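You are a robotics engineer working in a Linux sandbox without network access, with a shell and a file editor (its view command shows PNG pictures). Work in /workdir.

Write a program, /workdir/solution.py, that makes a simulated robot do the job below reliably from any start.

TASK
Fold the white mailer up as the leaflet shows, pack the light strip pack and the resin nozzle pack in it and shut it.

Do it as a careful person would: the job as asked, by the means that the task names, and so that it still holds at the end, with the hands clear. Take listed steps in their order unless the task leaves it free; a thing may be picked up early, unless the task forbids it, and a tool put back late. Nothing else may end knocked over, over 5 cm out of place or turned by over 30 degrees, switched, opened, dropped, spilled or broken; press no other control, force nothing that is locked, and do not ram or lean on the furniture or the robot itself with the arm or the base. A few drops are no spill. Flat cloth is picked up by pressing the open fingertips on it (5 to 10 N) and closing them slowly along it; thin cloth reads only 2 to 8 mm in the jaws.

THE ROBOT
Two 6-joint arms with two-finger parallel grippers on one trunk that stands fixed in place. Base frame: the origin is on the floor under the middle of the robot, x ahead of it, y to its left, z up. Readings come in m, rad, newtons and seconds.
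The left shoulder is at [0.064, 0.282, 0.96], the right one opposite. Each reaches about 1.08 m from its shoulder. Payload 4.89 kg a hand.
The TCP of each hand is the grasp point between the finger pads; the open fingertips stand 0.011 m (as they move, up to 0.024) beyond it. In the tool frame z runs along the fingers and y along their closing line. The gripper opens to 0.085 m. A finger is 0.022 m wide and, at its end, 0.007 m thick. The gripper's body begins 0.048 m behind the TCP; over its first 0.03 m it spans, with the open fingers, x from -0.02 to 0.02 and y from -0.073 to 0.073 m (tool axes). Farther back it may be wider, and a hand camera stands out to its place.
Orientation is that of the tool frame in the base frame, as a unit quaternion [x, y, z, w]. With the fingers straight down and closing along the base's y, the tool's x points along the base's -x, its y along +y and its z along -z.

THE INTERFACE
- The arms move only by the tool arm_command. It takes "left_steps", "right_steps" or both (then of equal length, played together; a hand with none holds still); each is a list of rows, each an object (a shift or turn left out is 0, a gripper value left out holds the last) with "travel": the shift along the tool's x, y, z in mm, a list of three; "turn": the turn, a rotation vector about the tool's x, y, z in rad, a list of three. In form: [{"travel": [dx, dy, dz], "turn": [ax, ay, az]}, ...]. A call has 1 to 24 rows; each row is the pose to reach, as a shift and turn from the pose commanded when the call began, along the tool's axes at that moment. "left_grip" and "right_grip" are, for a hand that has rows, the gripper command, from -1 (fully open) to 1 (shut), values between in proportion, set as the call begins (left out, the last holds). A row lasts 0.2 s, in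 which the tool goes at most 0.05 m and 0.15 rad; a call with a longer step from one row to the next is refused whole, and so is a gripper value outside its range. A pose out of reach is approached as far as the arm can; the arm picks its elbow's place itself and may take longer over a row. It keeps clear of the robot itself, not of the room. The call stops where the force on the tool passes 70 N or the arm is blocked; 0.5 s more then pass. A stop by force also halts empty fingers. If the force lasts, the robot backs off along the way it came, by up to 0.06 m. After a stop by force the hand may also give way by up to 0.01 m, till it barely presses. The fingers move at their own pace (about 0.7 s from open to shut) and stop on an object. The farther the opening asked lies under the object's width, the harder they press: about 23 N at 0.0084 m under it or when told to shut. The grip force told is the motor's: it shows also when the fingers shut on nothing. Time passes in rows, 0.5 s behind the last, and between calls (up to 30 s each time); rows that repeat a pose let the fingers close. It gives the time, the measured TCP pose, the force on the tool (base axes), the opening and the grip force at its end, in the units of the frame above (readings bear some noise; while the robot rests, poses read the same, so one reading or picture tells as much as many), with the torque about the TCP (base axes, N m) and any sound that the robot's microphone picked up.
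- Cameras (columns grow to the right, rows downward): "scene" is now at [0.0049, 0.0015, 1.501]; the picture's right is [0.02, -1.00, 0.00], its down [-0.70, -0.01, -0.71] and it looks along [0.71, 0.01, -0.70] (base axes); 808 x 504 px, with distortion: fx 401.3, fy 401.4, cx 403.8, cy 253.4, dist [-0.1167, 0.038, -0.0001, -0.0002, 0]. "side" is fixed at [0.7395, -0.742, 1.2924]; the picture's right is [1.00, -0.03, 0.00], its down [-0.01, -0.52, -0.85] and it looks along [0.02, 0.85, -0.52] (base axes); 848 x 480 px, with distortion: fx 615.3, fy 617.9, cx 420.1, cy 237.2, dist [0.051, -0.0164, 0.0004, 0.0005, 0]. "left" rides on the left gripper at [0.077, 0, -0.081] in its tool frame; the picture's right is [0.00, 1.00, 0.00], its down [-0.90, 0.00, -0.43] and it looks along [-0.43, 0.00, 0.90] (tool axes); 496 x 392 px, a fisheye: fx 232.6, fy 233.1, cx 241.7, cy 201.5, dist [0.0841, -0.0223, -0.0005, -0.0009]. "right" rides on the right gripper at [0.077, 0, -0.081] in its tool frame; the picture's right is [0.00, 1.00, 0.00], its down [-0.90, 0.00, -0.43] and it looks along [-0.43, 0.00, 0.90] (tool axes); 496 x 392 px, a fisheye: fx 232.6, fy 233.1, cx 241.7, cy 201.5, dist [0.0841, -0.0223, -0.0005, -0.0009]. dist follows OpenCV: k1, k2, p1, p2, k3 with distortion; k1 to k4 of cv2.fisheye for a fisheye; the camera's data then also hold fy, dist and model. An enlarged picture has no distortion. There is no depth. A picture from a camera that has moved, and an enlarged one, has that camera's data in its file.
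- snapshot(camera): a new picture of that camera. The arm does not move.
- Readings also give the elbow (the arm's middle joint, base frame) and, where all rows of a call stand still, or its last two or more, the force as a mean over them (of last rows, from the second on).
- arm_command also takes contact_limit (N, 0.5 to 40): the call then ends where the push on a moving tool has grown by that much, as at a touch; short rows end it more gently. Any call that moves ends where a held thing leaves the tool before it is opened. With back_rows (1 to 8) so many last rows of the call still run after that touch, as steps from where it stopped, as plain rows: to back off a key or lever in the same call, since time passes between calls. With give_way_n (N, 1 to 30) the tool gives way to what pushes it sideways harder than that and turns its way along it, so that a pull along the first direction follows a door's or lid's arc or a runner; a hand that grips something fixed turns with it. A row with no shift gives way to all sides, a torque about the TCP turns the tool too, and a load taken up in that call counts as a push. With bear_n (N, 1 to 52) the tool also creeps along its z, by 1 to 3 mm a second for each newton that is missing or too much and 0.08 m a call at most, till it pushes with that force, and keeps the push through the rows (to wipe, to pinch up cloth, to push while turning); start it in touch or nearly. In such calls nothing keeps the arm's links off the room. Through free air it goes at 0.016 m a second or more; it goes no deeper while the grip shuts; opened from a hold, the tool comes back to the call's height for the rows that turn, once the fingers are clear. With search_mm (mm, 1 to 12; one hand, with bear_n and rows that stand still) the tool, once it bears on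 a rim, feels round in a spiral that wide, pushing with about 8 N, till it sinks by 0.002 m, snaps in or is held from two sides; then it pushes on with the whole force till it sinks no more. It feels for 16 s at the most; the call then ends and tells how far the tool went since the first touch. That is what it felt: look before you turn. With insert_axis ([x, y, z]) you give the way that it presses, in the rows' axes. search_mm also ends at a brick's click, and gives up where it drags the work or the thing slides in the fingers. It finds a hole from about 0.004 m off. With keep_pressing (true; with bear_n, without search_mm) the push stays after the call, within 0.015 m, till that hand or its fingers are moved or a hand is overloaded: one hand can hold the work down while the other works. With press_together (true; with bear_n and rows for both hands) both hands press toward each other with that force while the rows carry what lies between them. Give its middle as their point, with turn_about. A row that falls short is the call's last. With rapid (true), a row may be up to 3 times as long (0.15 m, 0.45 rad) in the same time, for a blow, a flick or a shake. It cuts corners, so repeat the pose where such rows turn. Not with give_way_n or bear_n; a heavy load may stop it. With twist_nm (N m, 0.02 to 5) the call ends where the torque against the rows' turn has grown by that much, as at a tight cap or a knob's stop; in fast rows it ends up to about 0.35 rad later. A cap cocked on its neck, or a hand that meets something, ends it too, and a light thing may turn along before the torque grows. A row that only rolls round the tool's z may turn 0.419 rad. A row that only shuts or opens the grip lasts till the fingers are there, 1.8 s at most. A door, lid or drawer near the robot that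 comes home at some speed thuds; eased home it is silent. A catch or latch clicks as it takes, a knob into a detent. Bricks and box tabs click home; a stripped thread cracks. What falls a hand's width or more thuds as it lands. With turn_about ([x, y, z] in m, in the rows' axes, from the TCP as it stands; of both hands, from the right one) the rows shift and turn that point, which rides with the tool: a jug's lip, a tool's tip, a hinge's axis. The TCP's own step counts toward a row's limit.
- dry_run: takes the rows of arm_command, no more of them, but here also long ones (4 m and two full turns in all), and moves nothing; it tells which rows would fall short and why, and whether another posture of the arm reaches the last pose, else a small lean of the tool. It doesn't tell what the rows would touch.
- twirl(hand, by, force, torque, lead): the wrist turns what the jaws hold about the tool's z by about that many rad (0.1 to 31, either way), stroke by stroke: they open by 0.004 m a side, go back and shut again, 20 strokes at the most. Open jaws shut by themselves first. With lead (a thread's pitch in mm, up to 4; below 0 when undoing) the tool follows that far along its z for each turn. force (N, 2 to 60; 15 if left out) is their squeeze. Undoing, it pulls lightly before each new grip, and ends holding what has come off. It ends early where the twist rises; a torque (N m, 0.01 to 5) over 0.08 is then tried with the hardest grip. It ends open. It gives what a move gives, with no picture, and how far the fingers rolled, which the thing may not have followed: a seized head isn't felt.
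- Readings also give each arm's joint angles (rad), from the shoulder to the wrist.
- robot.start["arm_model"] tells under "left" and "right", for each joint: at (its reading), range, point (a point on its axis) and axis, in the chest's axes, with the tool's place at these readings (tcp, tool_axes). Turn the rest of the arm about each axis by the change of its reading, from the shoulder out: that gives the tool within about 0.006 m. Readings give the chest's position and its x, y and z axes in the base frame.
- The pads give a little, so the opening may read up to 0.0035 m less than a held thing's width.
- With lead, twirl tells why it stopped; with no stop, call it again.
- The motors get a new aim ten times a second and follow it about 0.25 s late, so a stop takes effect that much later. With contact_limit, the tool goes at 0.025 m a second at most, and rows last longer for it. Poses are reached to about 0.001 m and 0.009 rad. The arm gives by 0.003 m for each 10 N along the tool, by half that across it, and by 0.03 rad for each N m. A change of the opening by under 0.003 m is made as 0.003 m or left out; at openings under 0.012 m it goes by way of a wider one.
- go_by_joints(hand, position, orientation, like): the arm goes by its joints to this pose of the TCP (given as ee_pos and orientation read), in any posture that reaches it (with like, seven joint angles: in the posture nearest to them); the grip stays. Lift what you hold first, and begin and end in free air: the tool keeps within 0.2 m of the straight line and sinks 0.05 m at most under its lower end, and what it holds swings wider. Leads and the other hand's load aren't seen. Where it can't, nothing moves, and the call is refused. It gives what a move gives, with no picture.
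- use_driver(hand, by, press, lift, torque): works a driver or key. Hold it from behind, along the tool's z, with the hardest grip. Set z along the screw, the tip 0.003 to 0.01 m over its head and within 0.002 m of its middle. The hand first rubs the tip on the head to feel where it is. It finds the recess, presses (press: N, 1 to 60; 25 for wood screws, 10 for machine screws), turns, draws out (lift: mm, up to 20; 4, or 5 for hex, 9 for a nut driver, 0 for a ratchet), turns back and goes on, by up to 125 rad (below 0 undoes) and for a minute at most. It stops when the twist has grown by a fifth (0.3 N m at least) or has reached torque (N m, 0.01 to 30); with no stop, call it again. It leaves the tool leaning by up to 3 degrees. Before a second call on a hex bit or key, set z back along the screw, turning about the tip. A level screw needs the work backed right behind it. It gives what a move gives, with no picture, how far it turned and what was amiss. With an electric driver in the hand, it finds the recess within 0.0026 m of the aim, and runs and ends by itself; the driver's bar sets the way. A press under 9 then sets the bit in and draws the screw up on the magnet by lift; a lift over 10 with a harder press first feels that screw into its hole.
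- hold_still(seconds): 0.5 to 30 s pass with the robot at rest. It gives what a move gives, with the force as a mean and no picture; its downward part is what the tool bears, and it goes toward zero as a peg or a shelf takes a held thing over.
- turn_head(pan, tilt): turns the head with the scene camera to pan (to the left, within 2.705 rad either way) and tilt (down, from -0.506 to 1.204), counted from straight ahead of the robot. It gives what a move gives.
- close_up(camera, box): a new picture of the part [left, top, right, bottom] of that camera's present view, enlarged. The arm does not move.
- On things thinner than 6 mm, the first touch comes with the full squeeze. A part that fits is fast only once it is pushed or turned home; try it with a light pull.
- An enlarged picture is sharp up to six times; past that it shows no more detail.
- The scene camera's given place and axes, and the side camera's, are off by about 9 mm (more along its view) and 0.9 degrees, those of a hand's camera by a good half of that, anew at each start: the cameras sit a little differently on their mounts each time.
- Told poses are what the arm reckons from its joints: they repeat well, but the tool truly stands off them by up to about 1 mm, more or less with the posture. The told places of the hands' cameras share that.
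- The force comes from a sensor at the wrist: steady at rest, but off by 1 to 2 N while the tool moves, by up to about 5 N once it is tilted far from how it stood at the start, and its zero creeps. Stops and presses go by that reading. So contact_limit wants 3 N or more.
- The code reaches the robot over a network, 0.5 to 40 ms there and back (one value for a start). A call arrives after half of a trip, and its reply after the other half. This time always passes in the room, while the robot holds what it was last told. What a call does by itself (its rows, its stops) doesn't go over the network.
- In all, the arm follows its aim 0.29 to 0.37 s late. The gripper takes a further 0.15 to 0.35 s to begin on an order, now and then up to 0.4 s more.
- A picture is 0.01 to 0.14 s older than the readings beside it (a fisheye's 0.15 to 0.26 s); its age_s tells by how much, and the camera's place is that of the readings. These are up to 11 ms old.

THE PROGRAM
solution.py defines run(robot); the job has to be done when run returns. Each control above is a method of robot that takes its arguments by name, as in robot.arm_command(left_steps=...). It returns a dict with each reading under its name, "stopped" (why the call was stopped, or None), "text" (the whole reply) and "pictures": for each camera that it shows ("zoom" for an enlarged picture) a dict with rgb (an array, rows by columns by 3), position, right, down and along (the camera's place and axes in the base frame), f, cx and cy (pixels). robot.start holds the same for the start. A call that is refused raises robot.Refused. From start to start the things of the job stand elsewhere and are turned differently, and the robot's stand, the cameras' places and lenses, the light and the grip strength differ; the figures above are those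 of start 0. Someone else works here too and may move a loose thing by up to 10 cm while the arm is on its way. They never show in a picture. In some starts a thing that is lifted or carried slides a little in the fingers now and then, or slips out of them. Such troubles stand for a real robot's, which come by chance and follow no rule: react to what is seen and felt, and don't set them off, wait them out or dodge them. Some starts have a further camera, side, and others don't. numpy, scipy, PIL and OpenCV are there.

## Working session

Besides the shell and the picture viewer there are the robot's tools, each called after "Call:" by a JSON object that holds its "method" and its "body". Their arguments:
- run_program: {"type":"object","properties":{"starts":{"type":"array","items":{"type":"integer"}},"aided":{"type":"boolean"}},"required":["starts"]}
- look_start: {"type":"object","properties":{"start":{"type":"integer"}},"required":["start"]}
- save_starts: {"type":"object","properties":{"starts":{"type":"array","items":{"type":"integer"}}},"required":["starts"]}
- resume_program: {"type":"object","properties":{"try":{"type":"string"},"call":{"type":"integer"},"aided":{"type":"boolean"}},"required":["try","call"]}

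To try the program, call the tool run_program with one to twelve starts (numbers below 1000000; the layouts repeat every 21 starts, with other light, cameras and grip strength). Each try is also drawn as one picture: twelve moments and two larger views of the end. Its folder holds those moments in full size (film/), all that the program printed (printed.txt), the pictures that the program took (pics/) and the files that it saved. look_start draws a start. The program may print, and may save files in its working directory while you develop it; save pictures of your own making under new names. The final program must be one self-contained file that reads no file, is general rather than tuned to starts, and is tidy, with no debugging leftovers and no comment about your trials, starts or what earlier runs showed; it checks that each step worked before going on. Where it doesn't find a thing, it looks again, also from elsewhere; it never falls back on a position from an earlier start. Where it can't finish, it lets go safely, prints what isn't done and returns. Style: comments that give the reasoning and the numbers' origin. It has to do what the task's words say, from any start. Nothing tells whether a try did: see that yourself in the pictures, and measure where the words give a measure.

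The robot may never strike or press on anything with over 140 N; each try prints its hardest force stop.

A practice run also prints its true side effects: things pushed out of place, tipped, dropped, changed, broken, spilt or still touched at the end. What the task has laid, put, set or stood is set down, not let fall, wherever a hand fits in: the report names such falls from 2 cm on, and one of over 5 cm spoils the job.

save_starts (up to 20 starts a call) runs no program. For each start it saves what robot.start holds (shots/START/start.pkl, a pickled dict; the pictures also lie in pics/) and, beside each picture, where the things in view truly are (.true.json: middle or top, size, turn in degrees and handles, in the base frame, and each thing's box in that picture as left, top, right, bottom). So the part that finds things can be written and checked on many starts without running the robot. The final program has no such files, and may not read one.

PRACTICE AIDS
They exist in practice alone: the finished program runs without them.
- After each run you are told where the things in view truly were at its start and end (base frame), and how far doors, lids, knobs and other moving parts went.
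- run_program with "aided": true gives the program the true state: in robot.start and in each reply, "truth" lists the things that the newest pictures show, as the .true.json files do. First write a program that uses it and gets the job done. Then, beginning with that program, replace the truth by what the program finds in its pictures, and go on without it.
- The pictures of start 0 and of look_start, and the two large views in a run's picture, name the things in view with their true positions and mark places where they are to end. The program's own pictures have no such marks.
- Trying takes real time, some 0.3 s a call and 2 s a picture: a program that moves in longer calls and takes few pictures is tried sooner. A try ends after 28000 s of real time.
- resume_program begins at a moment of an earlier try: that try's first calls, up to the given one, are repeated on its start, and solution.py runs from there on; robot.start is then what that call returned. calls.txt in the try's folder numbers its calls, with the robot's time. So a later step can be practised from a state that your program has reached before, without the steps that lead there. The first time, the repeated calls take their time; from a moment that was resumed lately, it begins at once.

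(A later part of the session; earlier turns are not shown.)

View /workdir/pics/a.png

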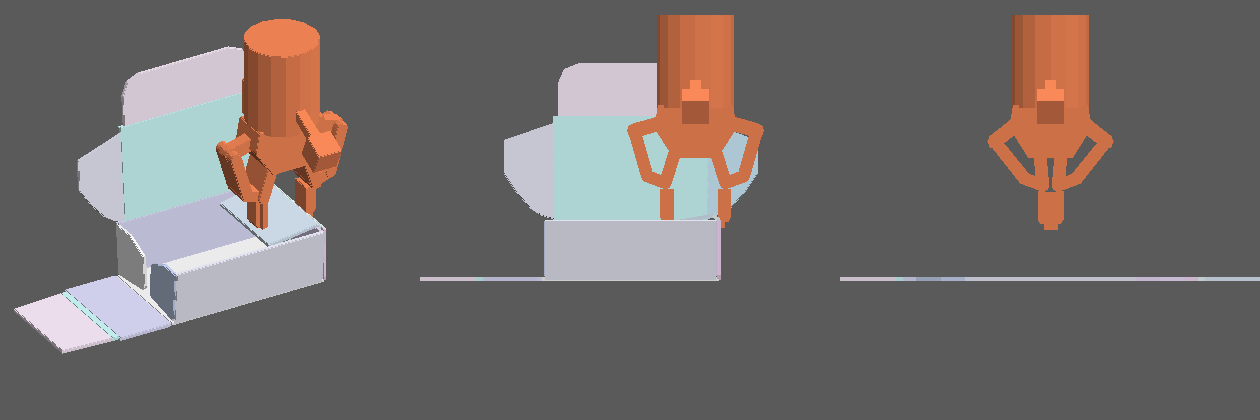

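```bash
cd /workdir; ls; ls dev runs; cat dev/xlib.py
```

```text
dev
pics
runs
shots
solution.py
start0
dev:
camlib.py
e1.py
e2.py
e3.py
e4.py
e5.py
e6.py
e7.py
geo.py
xlib.py

runs:
001_start0
003_start18
004_start0
005_start0
006_start18
007_start18
008_start18
009_start18
010_start18
011_start18
012_start18
013_start18
import numpy as np, time, cv2, re
from scipy.spatial.transform import Rotation as Rot
np.set_printoptions(precision=4, suppress=True, linewidth=200)
def unit(v):
    v=np.asarray(v,float); return v/np.linalg.norm(v)
def frame(z,y):
    z=unit(z); y=unit(np.asarray(y,float)-z*np.dot(y,z)); return np.column_stack([np.cross(y,z),y,z])
def rot(axis,deg): return Rot.from_rotvec(unit(axis)*np.radians(deg)).as_matrix()
def rv(R): return Rot.from_matrix(R).as_rotvec()
class Rig:
    def __init__(s,robot):
        s.r=robot; s.last=robot.start; s.cmd={}; s.n=0
        for h in ('left','right'): s.sync(h)
    def meas(s,h):
        return np.array(s.last[h+'_ee_pos']),Rot.from_quat(s.last[h+'_orientation']).as_matrix()
    def sync(s,h): s.cmd[h]=s.meas(h)
    def F(s,h): return np.array(s.last[h+'_ft_force'])
    def T(s,h): return np.array(s.last[h+'_ft_torque'])
    def rows(s,paths,grip={},**kw):
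        args={}
        for h,path in paths.items():
            p0,R0=s.cmd[h]
            args[h+'_steps']=[{'travel':(R0.T@(p-p0)*1000).tolist(),'turn':rv(R0.T@R).tolist()} for p,R in path]
            if h in grip: args[h+'_grip']=grip[h]
        t=time.time()
        s.last=s.r.arm_command(**args,**kw); s.n+=1
        s.dt=time.time()-t
        why=s.last['stopped']
        for h,path in paths.items():
            if why and 'as much as was asked' in why:
                k=int(re.search(r'row (\d+)',why).group(1))-1
                a=s.cmd[h] if k==0 else path[k-1]; b=path[k]; d=b[0]-a[0]
                t=np.dot(s.meas(h)[0]-a[0],d)/max(d@d,1e-12)
                s.cmd[h]=(a[0]+t*d,a[1]@Rot.from_rotvec(rv(a[1].T@b[1])*np.clip(t,0,1)).as_matrix())
            elif why or 'bear_n' in kw: s.sync(h)
            else: s.cmd[h]=path[-1]
        if s.last['stopped'] and 'as much as was asked' not in s.last['stopped']: print('  STOP',s.n,s.last['stopped'])
        return s.last
    def go(s,step=0.04,turn=0.14,grip={},still=0,**kw):
        ways={h:kw.pop(h) for h in ('left','right') if h in kw}
        ways={h:([w] if isinstance(w,tuple) else w) for h,w in ways.items()}
        out={h:[] for h in ways}; cur={h:s.cmd[h] for h in ways}
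        for i in range(max(map(len,ways.values()))):
            tg={h:w[min(i,len(w)-1)] for h,w in ways.items()}
            n=max(1,*[int(np.ceil(max(np.linalg.norm(tg[h][0]-cur[h][0])/step,np.linalg.norm(rv(cur[h][1].T@tg[h][1]))/turn))) for h in ways])
            for h in ways:
                (p0,R0),(p1,R1)=cur[h],tg[h]; w=rv(R0.T@R1)
                out[h]+=[(p0+(p1-p0)*k/n,R0@Rot.from_rotvec(w*k/n).as_matrix()) for k in range(1,n+1)]
            cur=tg
        for h in ways: out[h]+=[out[h][-1]]*still
        N=len(next(iter(out.values())))
        i=0
        while i<N:
            r=s.rows({h:o[i:i+24] for h,o in out.items()},grip,**kw)
            why=r['stopped']
            if why and 'left the tool' in why:
                k=int(re.search(r'row (\d+)',why).group(1))
                if max(np.linalg.norm(o[i+k-1][0]-s.cmd[h][0]) for h,o in out.items())>0.045: k-=1
                i+=k-1; continue
            if why: break
            i+=24
        return r
    def snap(s,cam='scene'):
        r=s.r.snapshot(camera=cam); s.n+=1; s.pic=r; return r
    def zoom(s,cam,box):
        r=s.r.close_up(camera=cam,box=box); s.n+=1; s.pic=r; return r
def angles(r):
    return {t['name'].replace('white mailer ','').replace('left ','L').replace('right ','R'):t['now'] for t in r.get('truth',[]) if 'now' in t}
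def mailer(r):
    for t in r['truth']:
        if t['name']=='white mailer': return t
TIP=0.024
def at_tip(p,R,off=(0,0,TIP)): return (np.asarray(p,float)-R@np.array(off),R)
Z=np.array([0,0,1.])
class Ex:
    def __init__(s,robot,m=None):
        s.g=Rig(robot); s.set(m or mailer(robot.start))
    def set(s,m):
        s.c=np.array(m['centre']); s.c[2]=0.73; a=np.radians(m['yaw'])
        s.U=np.array([np.cos(a),np.sin(a),0]); s.V=np.array([-np.sin(a),np.cos(a),0]); s.M=np.column_stack([s.U,s.V,Z])
    def B(s,u,v,z): return s.c+s.M@np.array([u,v,z])/1000
    def loc(s,h,off=(0,0,TIP)):
        p,R=s.g.meas(h); return s.M.T@(p+R@np.array(off)-s.c)*1000
    def rel(s,h,*d):
        p,R=s.g.cmd[h]; return (p+s.M@np.array(d)/1000,R)
    def log(s,tag,h='right',off=(0,0,TIP),parts=None,cam='scene'):
        g=s.g; F=np.array(g.last.get(h+'_mean force',g.F(h))); A={}
        if parts:
            A=angles(g.snap(cam))
        print(tag,np.round(s.loc(h,off),1),'F',np.round(s.M.T@F,1),'w',g.last[h+'_grip_width'],*([A.get(k) for k in parts] if parts else []))
        return A
    def hold(s,h,u,v,R,N=25,off=(0,0,0.011)):
        g=s.g
        g.go(**{h:at_tip(s.B(u,v,-5),R,off)},contact_limit=5,step=0.002)
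        g.go(**{h:g.cmd[h]},still=6,bear_n=N,keep_pressing=True,insert_axis=(R.T@-Z).tolist())
```

```bash
cd /workdir; cat dev/geo.py; cat dev/camlib.py; cat dev/e7.py
```

```text
import numpy as np, cv2, pickle
from scipy.spatial.transform import Rotation as Rot
from scipy.spatial import ConvexHull, cKDTree
def _r(ax,a): return Rot.from_rotvec(np.asarray(ax,float)*a).as_matrix()
def mx(P): return [(-u,v) for u,v in P]
def my(P): return [(u,-v) for u,v in P]
def sym(P): return P+mx(P)[::-1]
EAR=[(84.8,57.2),(130.3,57.3),(134.2,61.3),(134.2,94.7),(109.3,109),(84.8,111.6)]
WING=[(77.1,114.5),(88.7,118),(100.6,125.8),(114.5,141.6),(126.5,160),(126.5,193.2),(77.1,210.3)]
OUT=[(88.2,-54),(93,-55.4),(147.1,-55.4),(147.1,55.4),(93,55.4),(88.2,54)]
TOP=[(147.1,-51.5),(154.1,-51.5),(154.1,51.5),(147.1,51.5)]
INN=[(154.1,-51.5),(210.1,-48.2),(210.1,48.2),(154.1,51.5)]
PAN={'base':(None,None,None,[(-88.2,-54),(88.2,-54),(88.2,54),(-88.2,54)]),
 'front':('base',(0,-54),(-1,0),sym([(84.8,-54),(84.8,-113.2)])),
 'back':('base',(0,54),(1,0),sym([(84.8,54),(84.8,113.2)])),
 'lid':('back',(0,113.2),(1,0),sym([(77.1,113.2),(77.1,217.5)])),
 'tuck':('lid',(0,217.5),(1,0),sym([(72.2,217.5),(72.2,250),(66.3,264.4),(52,270.3)]))}
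for s,n in ((1,'R'),(-1,'L')):
    f=(lambda P:P) if s>0 else mx
    PAN[n+'fe']=('front',(s*84.8,0),(0,-s),f(my(EAR))); PAN[n+'be']=('back',(s*84.8,0),(0,-s),f(EAR))
    PAN[n+'wing']=('lid',(s*77.1,0),(0,-s),f(WING)); PAN[n+'out']=('base',(s*88.2,0),(0,-s),f(OUT))
    PAN[n+'top']=(n+'out',(s*147.1,0),(0,-s),f(TOP)); PAN[n+'in']=(n+'top',(s*154.1,0),(0,-s),f(INN))
def frames(A):
    T={'base':(np.eye(3),np.array([0,0,1.4]))}
    for n,(par,p,ax,_) in PAN.items():
        if par is None: continue
        R,t=T[par]; Q=_r((*ax,0),np.radians(A.get(n,0))); p=np.array([*p,0.])
        T[n]=(R@Q,t+R@(p-Q@p))
    return T
def poly_sdf(P,Q):
    P=np.asarray(P,float); a=P; b=np.roll(P,-1,0); e=b-a
    w=Q[:,None,:]-a; t=np.clip((w*e).sum(-1)/(e*e).sum(-1),0,1)
    d=np.linalg.norm(w-t[...,None]*e,axis=-1).min(1)
    cr=e[:,0]*w[...,1]-e[:,1]*w[...,0]
    return np.where((cr>=0).all(1)|(cr<=0).all(1),-d,d)
def panel_dist(n,T,X):
    R,t=T[n]; L=(X-t)@R; a=poly_sdf(PAN[n][3],L[:,:2]); b=np.abs(L[:,2])-1.4
    return np.hypot(np.maximum(a,0),np.maximum(b,0))+np.minimum(np.maximum(a,b),0)
def boxv(x,y,z): return np.array([(a,b,c) for a in x for b in y for c in z],float)
def prism(yz,hx): return np.array([(s*hx,y,z) for y,z in yz for s in (-1,1)],float)
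def bar(a,b,r,hx): return prism([(p[0]+r*np.cos(t),p[1]+r*np.sin(t)) for p in (a,b) for t in np.arange(8)*np.pi/4],hx)
def tipz(w): return -77.5+np.sqrt(57.5**2-(w/2-5.6)**2)+44.3
def grip_parts(w):
    G={}; tz=tipz(w); h=w/2
    ang=np.arcsin((37-0)/57.5)-np.arcsin((h-5.6)/57.5)
    kn=np.array([30.6,-83.5])+31.8*np.array([np.cos(ang-0.13),np.sin(ang-0.13)])
    for s,n in ((1,'+'),(-1,'-')):
        m=np.array([1,s,1.])
        G['pad'+n]=boxv((-11,11),(h,h+6.5),(tz-37.5,tz))*m
        G['backing'+n]=prism([(h+6,tz-6),(h+10,tz-6),(h+12.5,tz-10),(h+12.5,tz-38),(h+6,tz-38)],7.5)*m
        G['follower'+n]=bar((h+7.6,tz-44.3),(h+25.6,tz-50.8),6,14)*m
        G['link'+n]=bar((13.2,-77.5),(h+7.6,tz-44.3),6,17.5)*m
        G['coupler'+n]=bar(kn,(h+25.6,tz-50.8),6,15)*m
        G['driver'+n]=bar((30.6,-83.5),kn,7,6)*m
    G['palm']=prism([(-22,-48.5),(22,-48.5),(41,-78),(37,-100),(-37,-100),(-41,-78)],19.5)
    cyl=lambda r,z0,z1:np.array([(r*np.cos(t),r*np.sin(t),z) for t in np.arange(16)*np.pi/8 for z in (z0,z1)])
    G['body']=cyl(38,-98,-190)
    G['box']=boxv((-54,-31),(-14,14),(-120,-81))
    G['cam']=np.array([(x,y,z) for x,z in ((63,-92),(86,-82),(97,-105),(74,-116)) for y in (-13,13)],float)
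    G['stalk']=np.array([(x,y,z) for x,z in ((36,-126),(36,-116),(72,-110),(70,-100)) for y in (-5,5)],float)
    return G
def surf(Vs,d):
    H=ConvexHull(Vs); out=[]
    for tri in H.simplices:
        a,b,c=Vs[tri]; n=int(max(np.linalg.norm(b-a),np.linalg.norm(c-a),np.linalg.norm(c-b))/d)+1
        out+=[a+(b-a)*i/n+(c-a)*j/n for i in range(n+1) for j in range(n+1-i)]
    out=np.array(out); _,i=np.unique(np.round(out/(d*0.6)),axis=0,return_index=True)
    return np.vstack([out[i],Vs])
_c={}
def grip_cloud(w):
    w=int(round(w))
    if w not in _c:
        G=grip_parts(w); P=[surf(v,2.5 if k[:3] in('pad','bac') else 4 if k!='body' else 8) for k,v in G.items()]
        _c[w]=(np.vstack(P),np.concatenate([[k]*len(p) for k,p in zip(G,P)]))
    return _c[w]
def clear(p,R,w,A,lim=8,skip=()):
    """p: TCP in mailer frame mm. returns list of (dist,panel,part,point)"""
    C,N=grip_cloud(w); X=p+C@R.T; T=frames(A); out=[]
    for n in PAN:
        if n in skip: continue
        d=panel_dist(n,T,X); i=d.argmin()
        if d[i]<lim:
            out.append((round(d[i],1),n,str(N[i]),np.round(X[i]).astype(int).tolist()))
            m=~np.char.startswith(N,'pad')&~np.char.startswith(N,'backing')
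            if not m[i]:
                j=np.where(m)[0][d[m].argmin()]
                if d[j]<lim: out.append((round(d[j],1),n,str(N[j]),np.round(X[j]).astype(int).tolist()))
    i=X[:,2].argmin()
    if X[i,2]<lim: out.append((round(X[i,2],1),'table',str(N[i]),[]))
    return [(float(a),*b) for a,*b in sorted(out)]
# ---- arms
AM=pickle.load(open('/workdir/shots/0/start.pkl','rb'))['arm_model']
JI=[0,1,3,4,5,6]
def fk(h,q):
    m=AM[h]; R=np.eye(3); t=np.array([0,0,0.96]); pts=[];axs=[]
    for k,j in enumerate(JI):
        p=np.array(m['point'][j]); a=np.array(m['axis'][j]); a=a/np.linalg.norm(a)
        pts.append(t+R@p); axs.append(R@a)
        Q=_r(a,q[k]-m['at'][j]); t=t+R@(p-Q@p); R=R@Q
    return t+R@np.array(m['tcp']),R@np.array(m['tool_axes']).T,np.array(pts),np.array(axs)
def q0(h): return np.array(AM[h]['at'])[JI]
def ik(h,p,R,q=None):
    q=(q0(h) if q is None else q).copy()
    for it in range(200):
        P,Q,pts,axs=fk(h,q); e=np.r_[p-P,Rot.from_matrix(R@Q.T).as_rotvec()*0.3]
        if np.linalg.norm(e)<1e-4: break
        J=np.vstack([np.cross(axs,P-pts).T,axs.T*0.3]); dq=J.T@np.linalg.solve(J@J.T+1e-4*np.eye(6),e)
        q+=dq*min(1,0.2/np.abs(dq).max())
    rg=np.array(AM[h]['range'])[JI]
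    return q,np.linalg.norm(e),np.minimum(q-rg[:,0],rg[:,1]-q).min()
def capsules(h,q):
    P,Q,p,a=fk(h,q); n=a[3]*np.sign(np.dot(p[4]-p[3],a[3])); z=Q[:,2]; w3=p[5]-z*0.1; f=(w3-p[4])/0.1
    return [(p[2],p[3],0.042),(p[3]-n*0.055,p[4]-n*0.06,0.042),(p[4]-f*0.058,p[4]+f*0.05,0.042),(w3-z*0.058,p[5]+z*0.04,0.042)]
def arm_cloud(h,q,w):
    P,Q,_,_=fk(h,q); C,N=grip_cloud(w); X=[P+C[::3]@Q.T/1000]; r=[np.zeros(len(X[0]))]
    for a,b,rr in capsules(h,q): X.append(np.linspace(a,b,25)); r.append(np.full(25,rr))
    return np.vstack(X),np.concatenate(r)
def hands_gap(ql,wl,qr,wr):
    A,ra=arm_cloud('left',ql,wl); B,rb=arm_cloud('right',qr,wr)
    from scipy.spatial.distance import cdist
    return (cdist(A,B)-ra[:,None]-rb).min()*1000
def draw(A,hands,az=-30,el=30,sz=420,sc=1.0,ctr=(0,20,70)):
    az,el=np.radians([az,el]); d=np.array([np.sin(-az)*np.cos(el),np.cos(az)*np.cos(el),-np.sin(el)])
    r=np.cross(d,[0,0,1.]); r/=np.linalg.norm(r); dn=np.cross(d,r); M=np.array([r,dn,d])
    im=np.full((sz,sz,3),90,'u1'); zb=np.full((sz,sz),1e9); T=frames(A)
    def hull(Vs,col):
        H=ConvexHull(Vs); S=(Vs-ctr)@M.T*sc+[sz/2,sz/2,0]
        for tri,eq in zip(H.simplices,H.equations):
            if eq[:3]@d>-1e-3: continue
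            t=S[tri]; m=np.zeros((sz,sz),'u1'); cv2.fillConvexPoly(m,np.round(t[:,:2]*16).astype('i4'),1,8,4)
            ys,xs=np.nonzero(m); n=M@eq[:3]; z=t[0,2]-(n[0]*(xs-t[0,0])+n[1]*(ys-t[0,1]))/n[2]; z=np.clip(z,t[:,2].min(),t[:,2].max())
            k=z<zb[ys,xs]; zb[ys[k],xs[k]]=z[k]; im[ys[k],xs[k]]=np.array(col)*(0.6+0.4*eq[:3]@np.array([0.3,-0.5,0.81]))
    for i,(n,v) in enumerate(PAN.items()):
        R,t=T[n]; hull(np.array([(a,b,c) for a,b in v[3] for c in (-1.4,1.4)])@R.T+t,(255,255-(i%3)*15,255-(i%4)*15))
    for (p,R,w),col in zip(hands,((90,140,255),(255,160,90))):
        for k,v in grip_parts(w).items(): hull(p+v@R.T,col)
    return im
import numpy as np, json, cv2
def loadpic(path):
    c=json.load(open(path+'.json'))
    c={k:(np.array(v) if isinstance(v,list) else v) for k,v in c.items()}
    c['rgb']=cv2.imread(path+'.png')[...,::-1].copy()
    return c
def proj(c,P):
    P=np.asarray(P,float)-c['position']
    X,Y,Z=P@c['right'],P@c['down'],P@c['along']
    fy=c.get('fy',c['f']); d=c.get('dist')
    if c.get('model')=='fisheye':
        r=np.hypot(X,Y)+1e-12; th=np.arctan2(r,Z); t2=th*th
        k=th*(1+d[0]*t2+d[1]*t2**2+d[2]*t2**3+d[3]*t2**4)/r
        return np.stack([c['cx']+c['f']*X*k,c['cy']+fy*Y*k],-1)
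    x,y=X/Z,Y/Z
    if d is not None:
        r2=x*x+y*y;k=1+d[0]*r2+d[1]*r2*r2
        x,y=x*k+2*d[2]*x*y+d[3]*(r2+2*x*x),y*k+d[2]*(r2+2*y*y)+2*d[3]*x*y
    return np.stack([c['cx']+c['f']*x,c['cy']+fy*y],-1)
def run(robot):
    r=robot.snapshot(camera='scene')
    e=Ex(robot,mailer(r)); g=e.g; U,V,B=e.U,e.V,e.B
    Rl=g.cmd['left'][1]; o=(0,0,0.011)
    g.go(left=e.rel('left',0,0,20),step=0.01); g.go(left=at_tip(B(-60,90,16),Rl,o))
    e.hold('left',-60,90,Rl,25)
    e.set(mailer(g.snap())); print(e.c)
    Rr=frame(-Z,-U); off=(-0.011,0,0.024); u=40
    def P(th,r=48): 
        t=np.radians(th); return at_tip(B(u,-54-r*np.cos(t)-1.4*np.sin(t),1.4+r*np.sin(t)-1.4*np.cos(t)),rot(U,max(0,(120-th)*0.4))@Rr,off)
    last=55; parts=['front wall','Rfront ear','Lfront ear']
    def cyc(top,wait=0):
        nonlocal last
        g.go(right=[P(t) for t in np.linspace(last,top,8)],still=4,step=0.01); e.log('up %d'%top,off=off,parts=parts)
        for w in range(wait): g.last=robot.hold_still(seconds=15); e.log('  waited',off=off,parts=parts)
        last=50
        g.go(right=[P(t) for t in np.linspace(top,last,8)],still=4,step=0.015); e.log('  back',off=off,parts=parts)
    cyc(128); cyc(128); cyc(128,1); cyc(128,3); cyc(140);cyc(140,1); cyc(150); cyc(160)
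    g.last=robot.hold_still(seconds=30); e.log('30s',off=off,parts=parts)
    # right front ear: gripper closing along V, inner finger A pushes
    e.set(mailer(g.snap())); print(e.c)
    R=frame(-Z,V); w=0.05; 
    def A(al,r=33,z=28):
        t=np.radians(al); n=np.array([np.sin(t),-np.cos(t)]); d=np.array([np.cos(t),np.sin(t)])
        q=np.array([84.8,-54])+r*d+n*(1.4+11*abs(n[0])+3.3*abs(n[1]))   # centre of finger A
        return at_tip(B(q[0],q[1],z),R,(0,w/2+0.0033,0.021))
    g.go(right=[e.rel('right',0,-20,60),A(-60,z=90),A(-60)],grip={'right':1-2*w/0.085})
    last=-60
    for top in (30,90,120,150):
        g.go(right=[A(t) for t in np.linspace(last,top,8)],still=4,step=0.01); e.log('ear %d'%top,parts=parts); last=top
    g.go(right=at_tip(B(58,-52.5,26),R),grip={'right':1},still=6); e.log('pinch',parts=parts)
    g.zoom('scene',[330,220,520,350])
    g.go(right=g.cmd['right'],grip={'right':-1},still=5); e.log('open',parts=parts)
    g.go(right=e.rel('right',0,0,60),step=0.01,still=2); e.log('away',parts=parts)
    g.zoom('scene',[330,220,520,350])
```

View /workdir/start0/pics/000_scene.png

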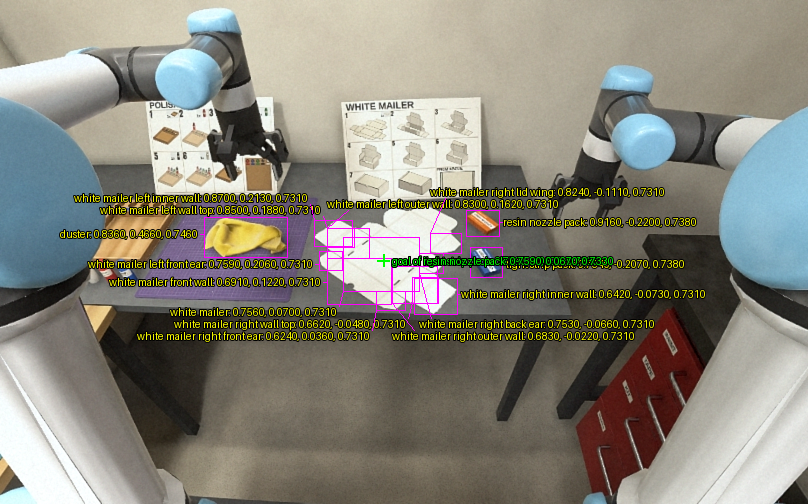

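```bash
cd /workdir; ls runs/013_start18 runs/013_start18/*/ | head -60; cat dev/e6.py; cat dev/e5.py; cat runs/013_start18/printed.txt | head -60
```

```text
runs/013_start18:
calls.txt
film
film.png
pics
printed.txt
solution.py

runs/013_start18/film/:
00_102s.png
01_109s.png
02_121s.png
03_144s.png
04_167s.png
05_198s.png
06_209s.png
07_232s.png
08_249s.png
09_286s.png
10_296s.png
11_303s.png

runs/013_start18/pics/:
074_scene.json
074_scene.png
075_scene.json
075_scene.png
082_scene.json
082_scene.png
084_scene.json
084_scene.png
086_scene.json
086_scene.png
088_scene.json
088_scene.png
090_scene.json
090_scene.png
092_scene.json
092_scene.png
095_scene.json
095_scene.png
097_scene.json
097_scene.png
099_scene.json
099_scene.png
102_scene.json
102_scene.png
105_scene.json
105_scene.png
108_scene.json
108_scene.png
110_scene.json
110_scene.png
112_scene.json
112_scene.png
114_scene.json
114_scene.png
116_scene.json
116_scene.png
119_scene.json
def run(robot):
    e=Ex(robot); g=e.g; U,V,B=e.U,e.V,e.B
    Rl=frame(-Z+0.6*U,V); o=(0,0,0.011); u=45
    g.go(left=[at_tip(B(-60,75,60),Rl,o),at_tip(B(-60,75,16),Rl,o)],grip={'left':-1})
    e.hold('left',-60,75,Rl,30)
    tests=[('inner pad',rot(U,3.5)@frame(-Z,V),-1,(0,-0.0425,0.0105),4),
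           ('inner pad',rot(U,3.5)@frame(-Z,V),-1,(0,-0.0425,0.0105),8),
           ]
    for name,R,gr,off,N in tests:
        print(name,R[:,2]@V)
        g.go(right=[at_tip(B(u,-120,50),R,off),at_tip(B(u,-120,7),R,off)],grip={'right':gr},still=2)
        g.go(right=e.rel('right',0,0,-10),contact_limit=3,step=0.001); e.log('table',off=off)
        g.go(right=e.rel('right',0,12,0.1),contact_limit=3,step=0.001); e.log('edge',off=off)
        ax=(R.T@V).tolist()
        g.go(right=g.cmd['right'],still=5,bear_n=N,insert_axis=ax); e.log('bear',off=off,parts=['front wall'])
        g.go(right=e.rel('right',0,0,2),step=0.001,still=2,bear_n=N,insert_axis=ax); e.log('lift',off=off,parts=['front wall'])
        g.go(right=e.rel('right',0,0,3),step=0.001,still=2,bear_n=N,insert_axis=ax); e.log('lift',off=off,parts=['front wall'])
        g.go(right=e.rel('right',0,0,8),step=0.002,still=2,bear_n=N,insert_axis=ax); e.log('lift',off=off,parts=['front wall'])
        g.go(right=[e.rel('right',0,-15,0),e.rel('right',0,-15,40)]); e.log('off',off=off,parts=['front wall'])
    Rr=frame(-Z,-U)
    g.go(right=at_tip(B(35,-220,60),Rr),grip={'right':1})
    g.sync('left')
    g.go(left=e.rel('left',0,-85,0),step=0.01,still=3,bear_n=8,insert_axis=(Rl.T@-Z).tolist()); e.log('dragged','left',o)
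    g.snap(); print(mailer(g.pic)); e.set(mailer(g.pic))
    g.go(left=g.cmd['left'],still=6,bear_n=25,keep_pressing=True,insert_axis=(Rl.T@-Z).tolist())
    # slanted finger under the overhang
    R=rot(U,45)@Rr; off=(-0.011,0,0.024); u=35
    g.go(right=[at_tip(B(u,-125,30),R,off),at_tip(B(u,-125,-10),R,off),at_tip(B(u,-104,-10),R,off)],step=0.02); e.log('under',off=off,parts=['front wall'])
    def P(th,r=50): 
        t=np.radians(th); return at_tip(B(u,-54-r*np.cos(t)-1.4*np.sin(t),1.4+r*np.sin(t)-1.4*np.cos(t)),rot(U,45-max(0,th-30)*0.5)@Rr,off)
    last=0
    for top in (10,30,60,90,120):
        g.go(right=[P(t) for t in np.linspace(last,top,6)],still=6,step=0.01); e.log('up %d'%top,off=off,parts=['front wall'])
        last=max(0,top-65)
        g.go(right=[P(t) for t in np.linspace(top,last,6)],still=6,step=0.01); e.log('  back %d'%last,off=off,parts=['front wall'])
    robot.hold_still(seconds=10); e.log('10s',off=off,parts=['front wall'])
def run(robot):
    e=Ex(robot); g=e.g; U,V,B=e.U,e.V,e.B
    Rl=frame(-Z+0.6*U,V); o=(0,0,0.011); u=35
    g.go(left=[at_tip(B(-60,75,60),Rl,o),at_tip(B(-60,75,16),Rl,o)],grip={'left':-1})
    e.hold('left',-60,75,Rl,30)
    tests=[('wide back',frame(-Z,V),1,(0,0.0065,0.0235)),
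           ('wide back lean away 10',rot(U,10)@frame(-Z,V),1,(0,0.0065,0.0235)),
           ('inner pad',rot(U,-6)@frame(-Z,V),-1,(0,-0.0425,0.0105)),
           ('narrow lean away 8',rot(U,8)@frame(-Z,-U),1,(-0.011,0,0.0235)),
           ]
    for name,R,gr,off in tests:
        print(name,R[:,2]@V)
        g.go(right=[at_tip(B(u,-122,50),R,off),at_tip(B(u,-122,7),R,off)],grip={'right':gr},still=2)
        g.go(right=e.rel('right',0,0,-10),contact_limit=3,step=0.001); e.log('table',off=off)
        g.go(right=e.rel('right',0,5,0.3))
        ax=(R.T@V).tolist()
        g.go(right=g.cmd['right'],still=10,bear_n=7,insert_axis=ax); e.log('bear',off=off,parts=['front wall'])
        g.go(right=e.rel('right',0,0,2),step=0.001,still=3,bear_n=7,insert_axis=ax); e.log('lift',off=off,parts=['front wall'])
        g.go(right=e.rel('right',0,0,3),step=0.001,still=3,bear_n=7,insert_axis=ax); e.log('lift',off=off,parts=['front wall'])
        g.go(right=e.rel('right',0,0,8),step=0.002,still=3,bear_n=7,insert_axis=ax); e.log('lift',off=off,parts=['front wall'])
        g.go(right=[e.rel('right',0,-15,0),e.rel('right',0,-15,40)]); e.log('off',off=off,parts=['front wall'])
  STOP 1 stopped in row 3 (left hand): the held thing left the tool; the commanded pose is now the measured one
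[ 0.668 -0.055  0.73 ]
up 128 [ 40.1 -26.3  40.6] F [-0.3 -3.4  1.3] w 0.0 126.2 0.0 0.0
  back [ 39.8 -86.4  37.2] F [ 0.6 -0.2 -1.1] w 0.0 68.9 0.0 0.0
up 128 [ 39.9 -26.5  41.1] F [-0.3 -3.6  1. ] w 0.0 125.6 0.0 0.0
  back [ 40.1 -86.3  37.5] F [ 1.1 -1.  -1. ] w 0.0 71.2 0.0 0.0
up 128 [ 40.1 -26.4  40.7] F [-0.  -2.9  1.4] w 0.0 125.6 0.0 0.0
  waited [ 40.1 -26.3  40.7] F [-0.2 -2.4  1.4] w 0.0 125.5 0.0 0.0
  back [ 40.1 -85.9  37.1] F [ 0.5 -0.8 -1.3] w 0.0 74.0 0.0 0.0
up 128 [ 40.2 -26.1  40.4] F [ 0.3 -2.6  1.9] w 0.0 125.9 0.0 0.0
  waited [ 40.1 -26.1  40.4] F [ 0.4 -1.9  2.4] w 0.0 125.8 0.0 0.0
  waited [ 39.9 -26.1  40.4] F [-0.  -1.8  2.5] w 0.0 125.8 0.0 0.0
  waited [ 39.9 -26.1  40.4] F [-0.2 -1.8  2.6] w 0.0 125.7 0.0 0.0
  back [ 39.5 -86.6  37.3] F [ 0.3 -0.5 -1. ] w 0.0 74.3 0.0 0.0
up 140 [ 40.1 -18.9  34.3] F [ 0.2 -5.6  4.2] w 0.0 136.8 -4.2 -4.2
  back [ 40.1 -86.   37.5] F [ 0.3 -0.6 -1. ] w 0.0 78.0 -1.1 -1.1
up 140 [ 40.1 -19.   34.6] F [ 0.4 -3.9  3.5] w 0.0 136.4 -3.6 -3.6
  waited [ 40.1 -18.7  34.6] F [ 0.3 -3.5  3.4] w 0.0 136.5 -3.7 -3.7
  back [ 40.1 -85.8  36.9] F [ 0.9 -0.1 -0.3] w 0.0 81.1 -1.1 -1.1
up 150 [ 39.9 -14.6  29.9] F [ 1.2 -8.3  9.2] w 0.0 143.7 -19.6 -19.6
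  back [ 40.2 -86.1  37.5] F [ 0.5 -0.3 -0.9] w 0.0 83.3 -5.5 -5.5
up 160 [ 40.1 -10.5  23.7] F [  1.3 -10.2  16.3] w 0.0 152.4 -47.9 -47.9
  back [ 40.5 -85.8  37.3] F [ 0.7 -0.9 -1.2] w 0.0 86.9 -22.1 -22.1
30s [ 40.5 -85.8  37.3] F [ 0.7 -1.  -1.4] w 0.0 86.9 -22.1 -22.1
[ 0.67  -0.055  0.73 ]
ear 30 [118.6 -74.4  25.4] F [ 1.  -3.3  0.5] w 0.0504 100.1 20.7 None
ear 90 [ 97.2 -50.1  25.4] F [ 1.9 -3.3  1.7] w 0.0512 133.1 0.1 -22.1
ear 120 [ 79.2 -47.8  25.8] F [ 1.7 -1.4  2.9] w 0.0512 136.7 -5.1 -22.1
ear 150 [ 61.1 -57.7  25.7] F [ 1.1 -1.3  1.4] w 0.0504 134.7 -3.1 -22.1
pinch [ 58.3 -52.8  26.1] F [ 0.1 -1.2  1.4] w 0.0 110.9 -3.0 None
open [ 57.8 -52.8  26.4] F [-0.  -1.8  1.1] w 0.0855 137.7 -8.9 -22.1
away [ 57.9 -53.   86.1] F [ 0.3 -0.2  0.4] w 0.0852 86.9 -2.9 -22.1
```

```bash
cd /workdir; cat runs/013_start18/calls.txt | head -5; python3 - <<'E'
import pickle
s=pickle.load(open('shots/18/start.pkl','rb'))
print([k for k in s.keys()])
print(s['text'][:300])
import json
t=json.load(open('shots/18/pics/000_scene.true.json')) if __import__('os').path.exists('shots/18/pics/000_scene.true.json') else None
print([ (x['name'],{k:v for k,v in x.items() if k not in('name','box')}) for x in t['things']][:5] if t else __import__('os').listdir('shots/18'))
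E
grep -h "row [0-9]" runs/*/printed.txt | cut -c1-220 | sort | uniq | head
```

```text
1 3.5 s arm_command
2 5.6 s arm_command
3 7.7 s arm_command
4 12.3 s arm_command
5 15.0 s arm_command
['stopped', 'text', 'time_s', 'left_ee_pos', 'left_orientation', 'left_ft_force', 'left_ft_torque', 'left_grip_width', 'left_grip_force', 'left_joint angles', 'left_elbow', 'right_ee_pos', 'right_orientation', 'right_ft_force', 'right_ft_torque', 'right_grip_width', 'right_grip_force', 'right_joint angles', 'right_elbow', 'chest position', 'chest axes', 'head pan, tilt', 'pictures', 'arm_model']
time_s: 0.0
left_ee_pos: [0.5497, 0.1089, 1.0471]
left_orientation: [0.0, 1.0, 0.0, 0.0]
left_ft_force: [0.0, 0.0, 0.0]
left_ft_torque: [0.0, 0.0, 0.0]
left_grip_width: 0.0852
left_grip_force: 0.1
left_joint angles: [0.333, 0.195, 0.0, 1.6, 1.796, 1.571, 0.333]
left_elbow: [0.1361, 0.386, 1.377]
rig
[('white mailer', {'centre': [0.736, -0.046, 0.731], 'size': [0.176, 0.108, 0.003], 'yaw': -88.0, 'tilt': 0, 'foot_top_z': [0.73, 0.733]}), ('light strip pack', {'centre': [0.85, -0.219, 0.738], 'size': [0.084, 0.048, 0.017], 'yaw': 156.0, 'tilt': 0, 'foot_top_z': [0.73, 0.747]}), ('white mailer inside', {'top': [0.74, -0.046, 0.733], 'size': [0.132, 0.081], 'yaw': -88.0}), ('resin nozzle pack', {'centre': [0.882, -0.322, 0.738], 'size': [0.084, 0.048, 0.017], 'yaw': 66.0, 'tilt': 0, 'foot_top_z': [0.73, 0.747]}), ('white mailer left front ear', {'centre': [0.649, 0.059, 0.731], 'handles': [[0.652, 0.078, 0.731]], 'moves': 'turns', 'axis': [1.0, 0.04, 0.0], 'pivot': [0.648, 0.035, 0.731], 'now': -0.0, 'shut_open': [90.0, 0.0]})]
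  STOP 1 stopped in row 3 (left hand): the held thing left the tool; the commanded pose is now the measured one
  STOP 2 stopped in row 1 (left hand): the force on the tool changed by as much as was asked; the commanded pose now lies on the row's line, as far along as the tool got
  STOP 3 stopped in row 1 (left hand): the force on the tool changed by as much as was asked; the commanded pose now lies on the row's line, as far along as the tool got
  STOP 4 stopped in row 9 (right hand): the force on the tool changed by as much as was asked; the commanded pose now lies on the row's line, as far along as the tool got
  STOP 6 stopped in row 1 (right hand): the force on the tool changed by as much as was asked; the commanded pose now lies on the row's line, as far along as the tool got
  STOP 6 stopped in row 9 (right hand): the force on the tool changed by as much as was asked; the commanded pose now lies on the row's line, as far along as the tool got
stopped in row 1 (left hand): the force on the tool changed by as much as was asked; the commanded pose now lies on the row's line, as far along as the tool got 1.8657982349395752
stopped in row 1 (right hand): the force on the tool changed by as much as was asked; the commanded pose now lies on the row's line, as far along as the tool got 2.980452537536621
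```

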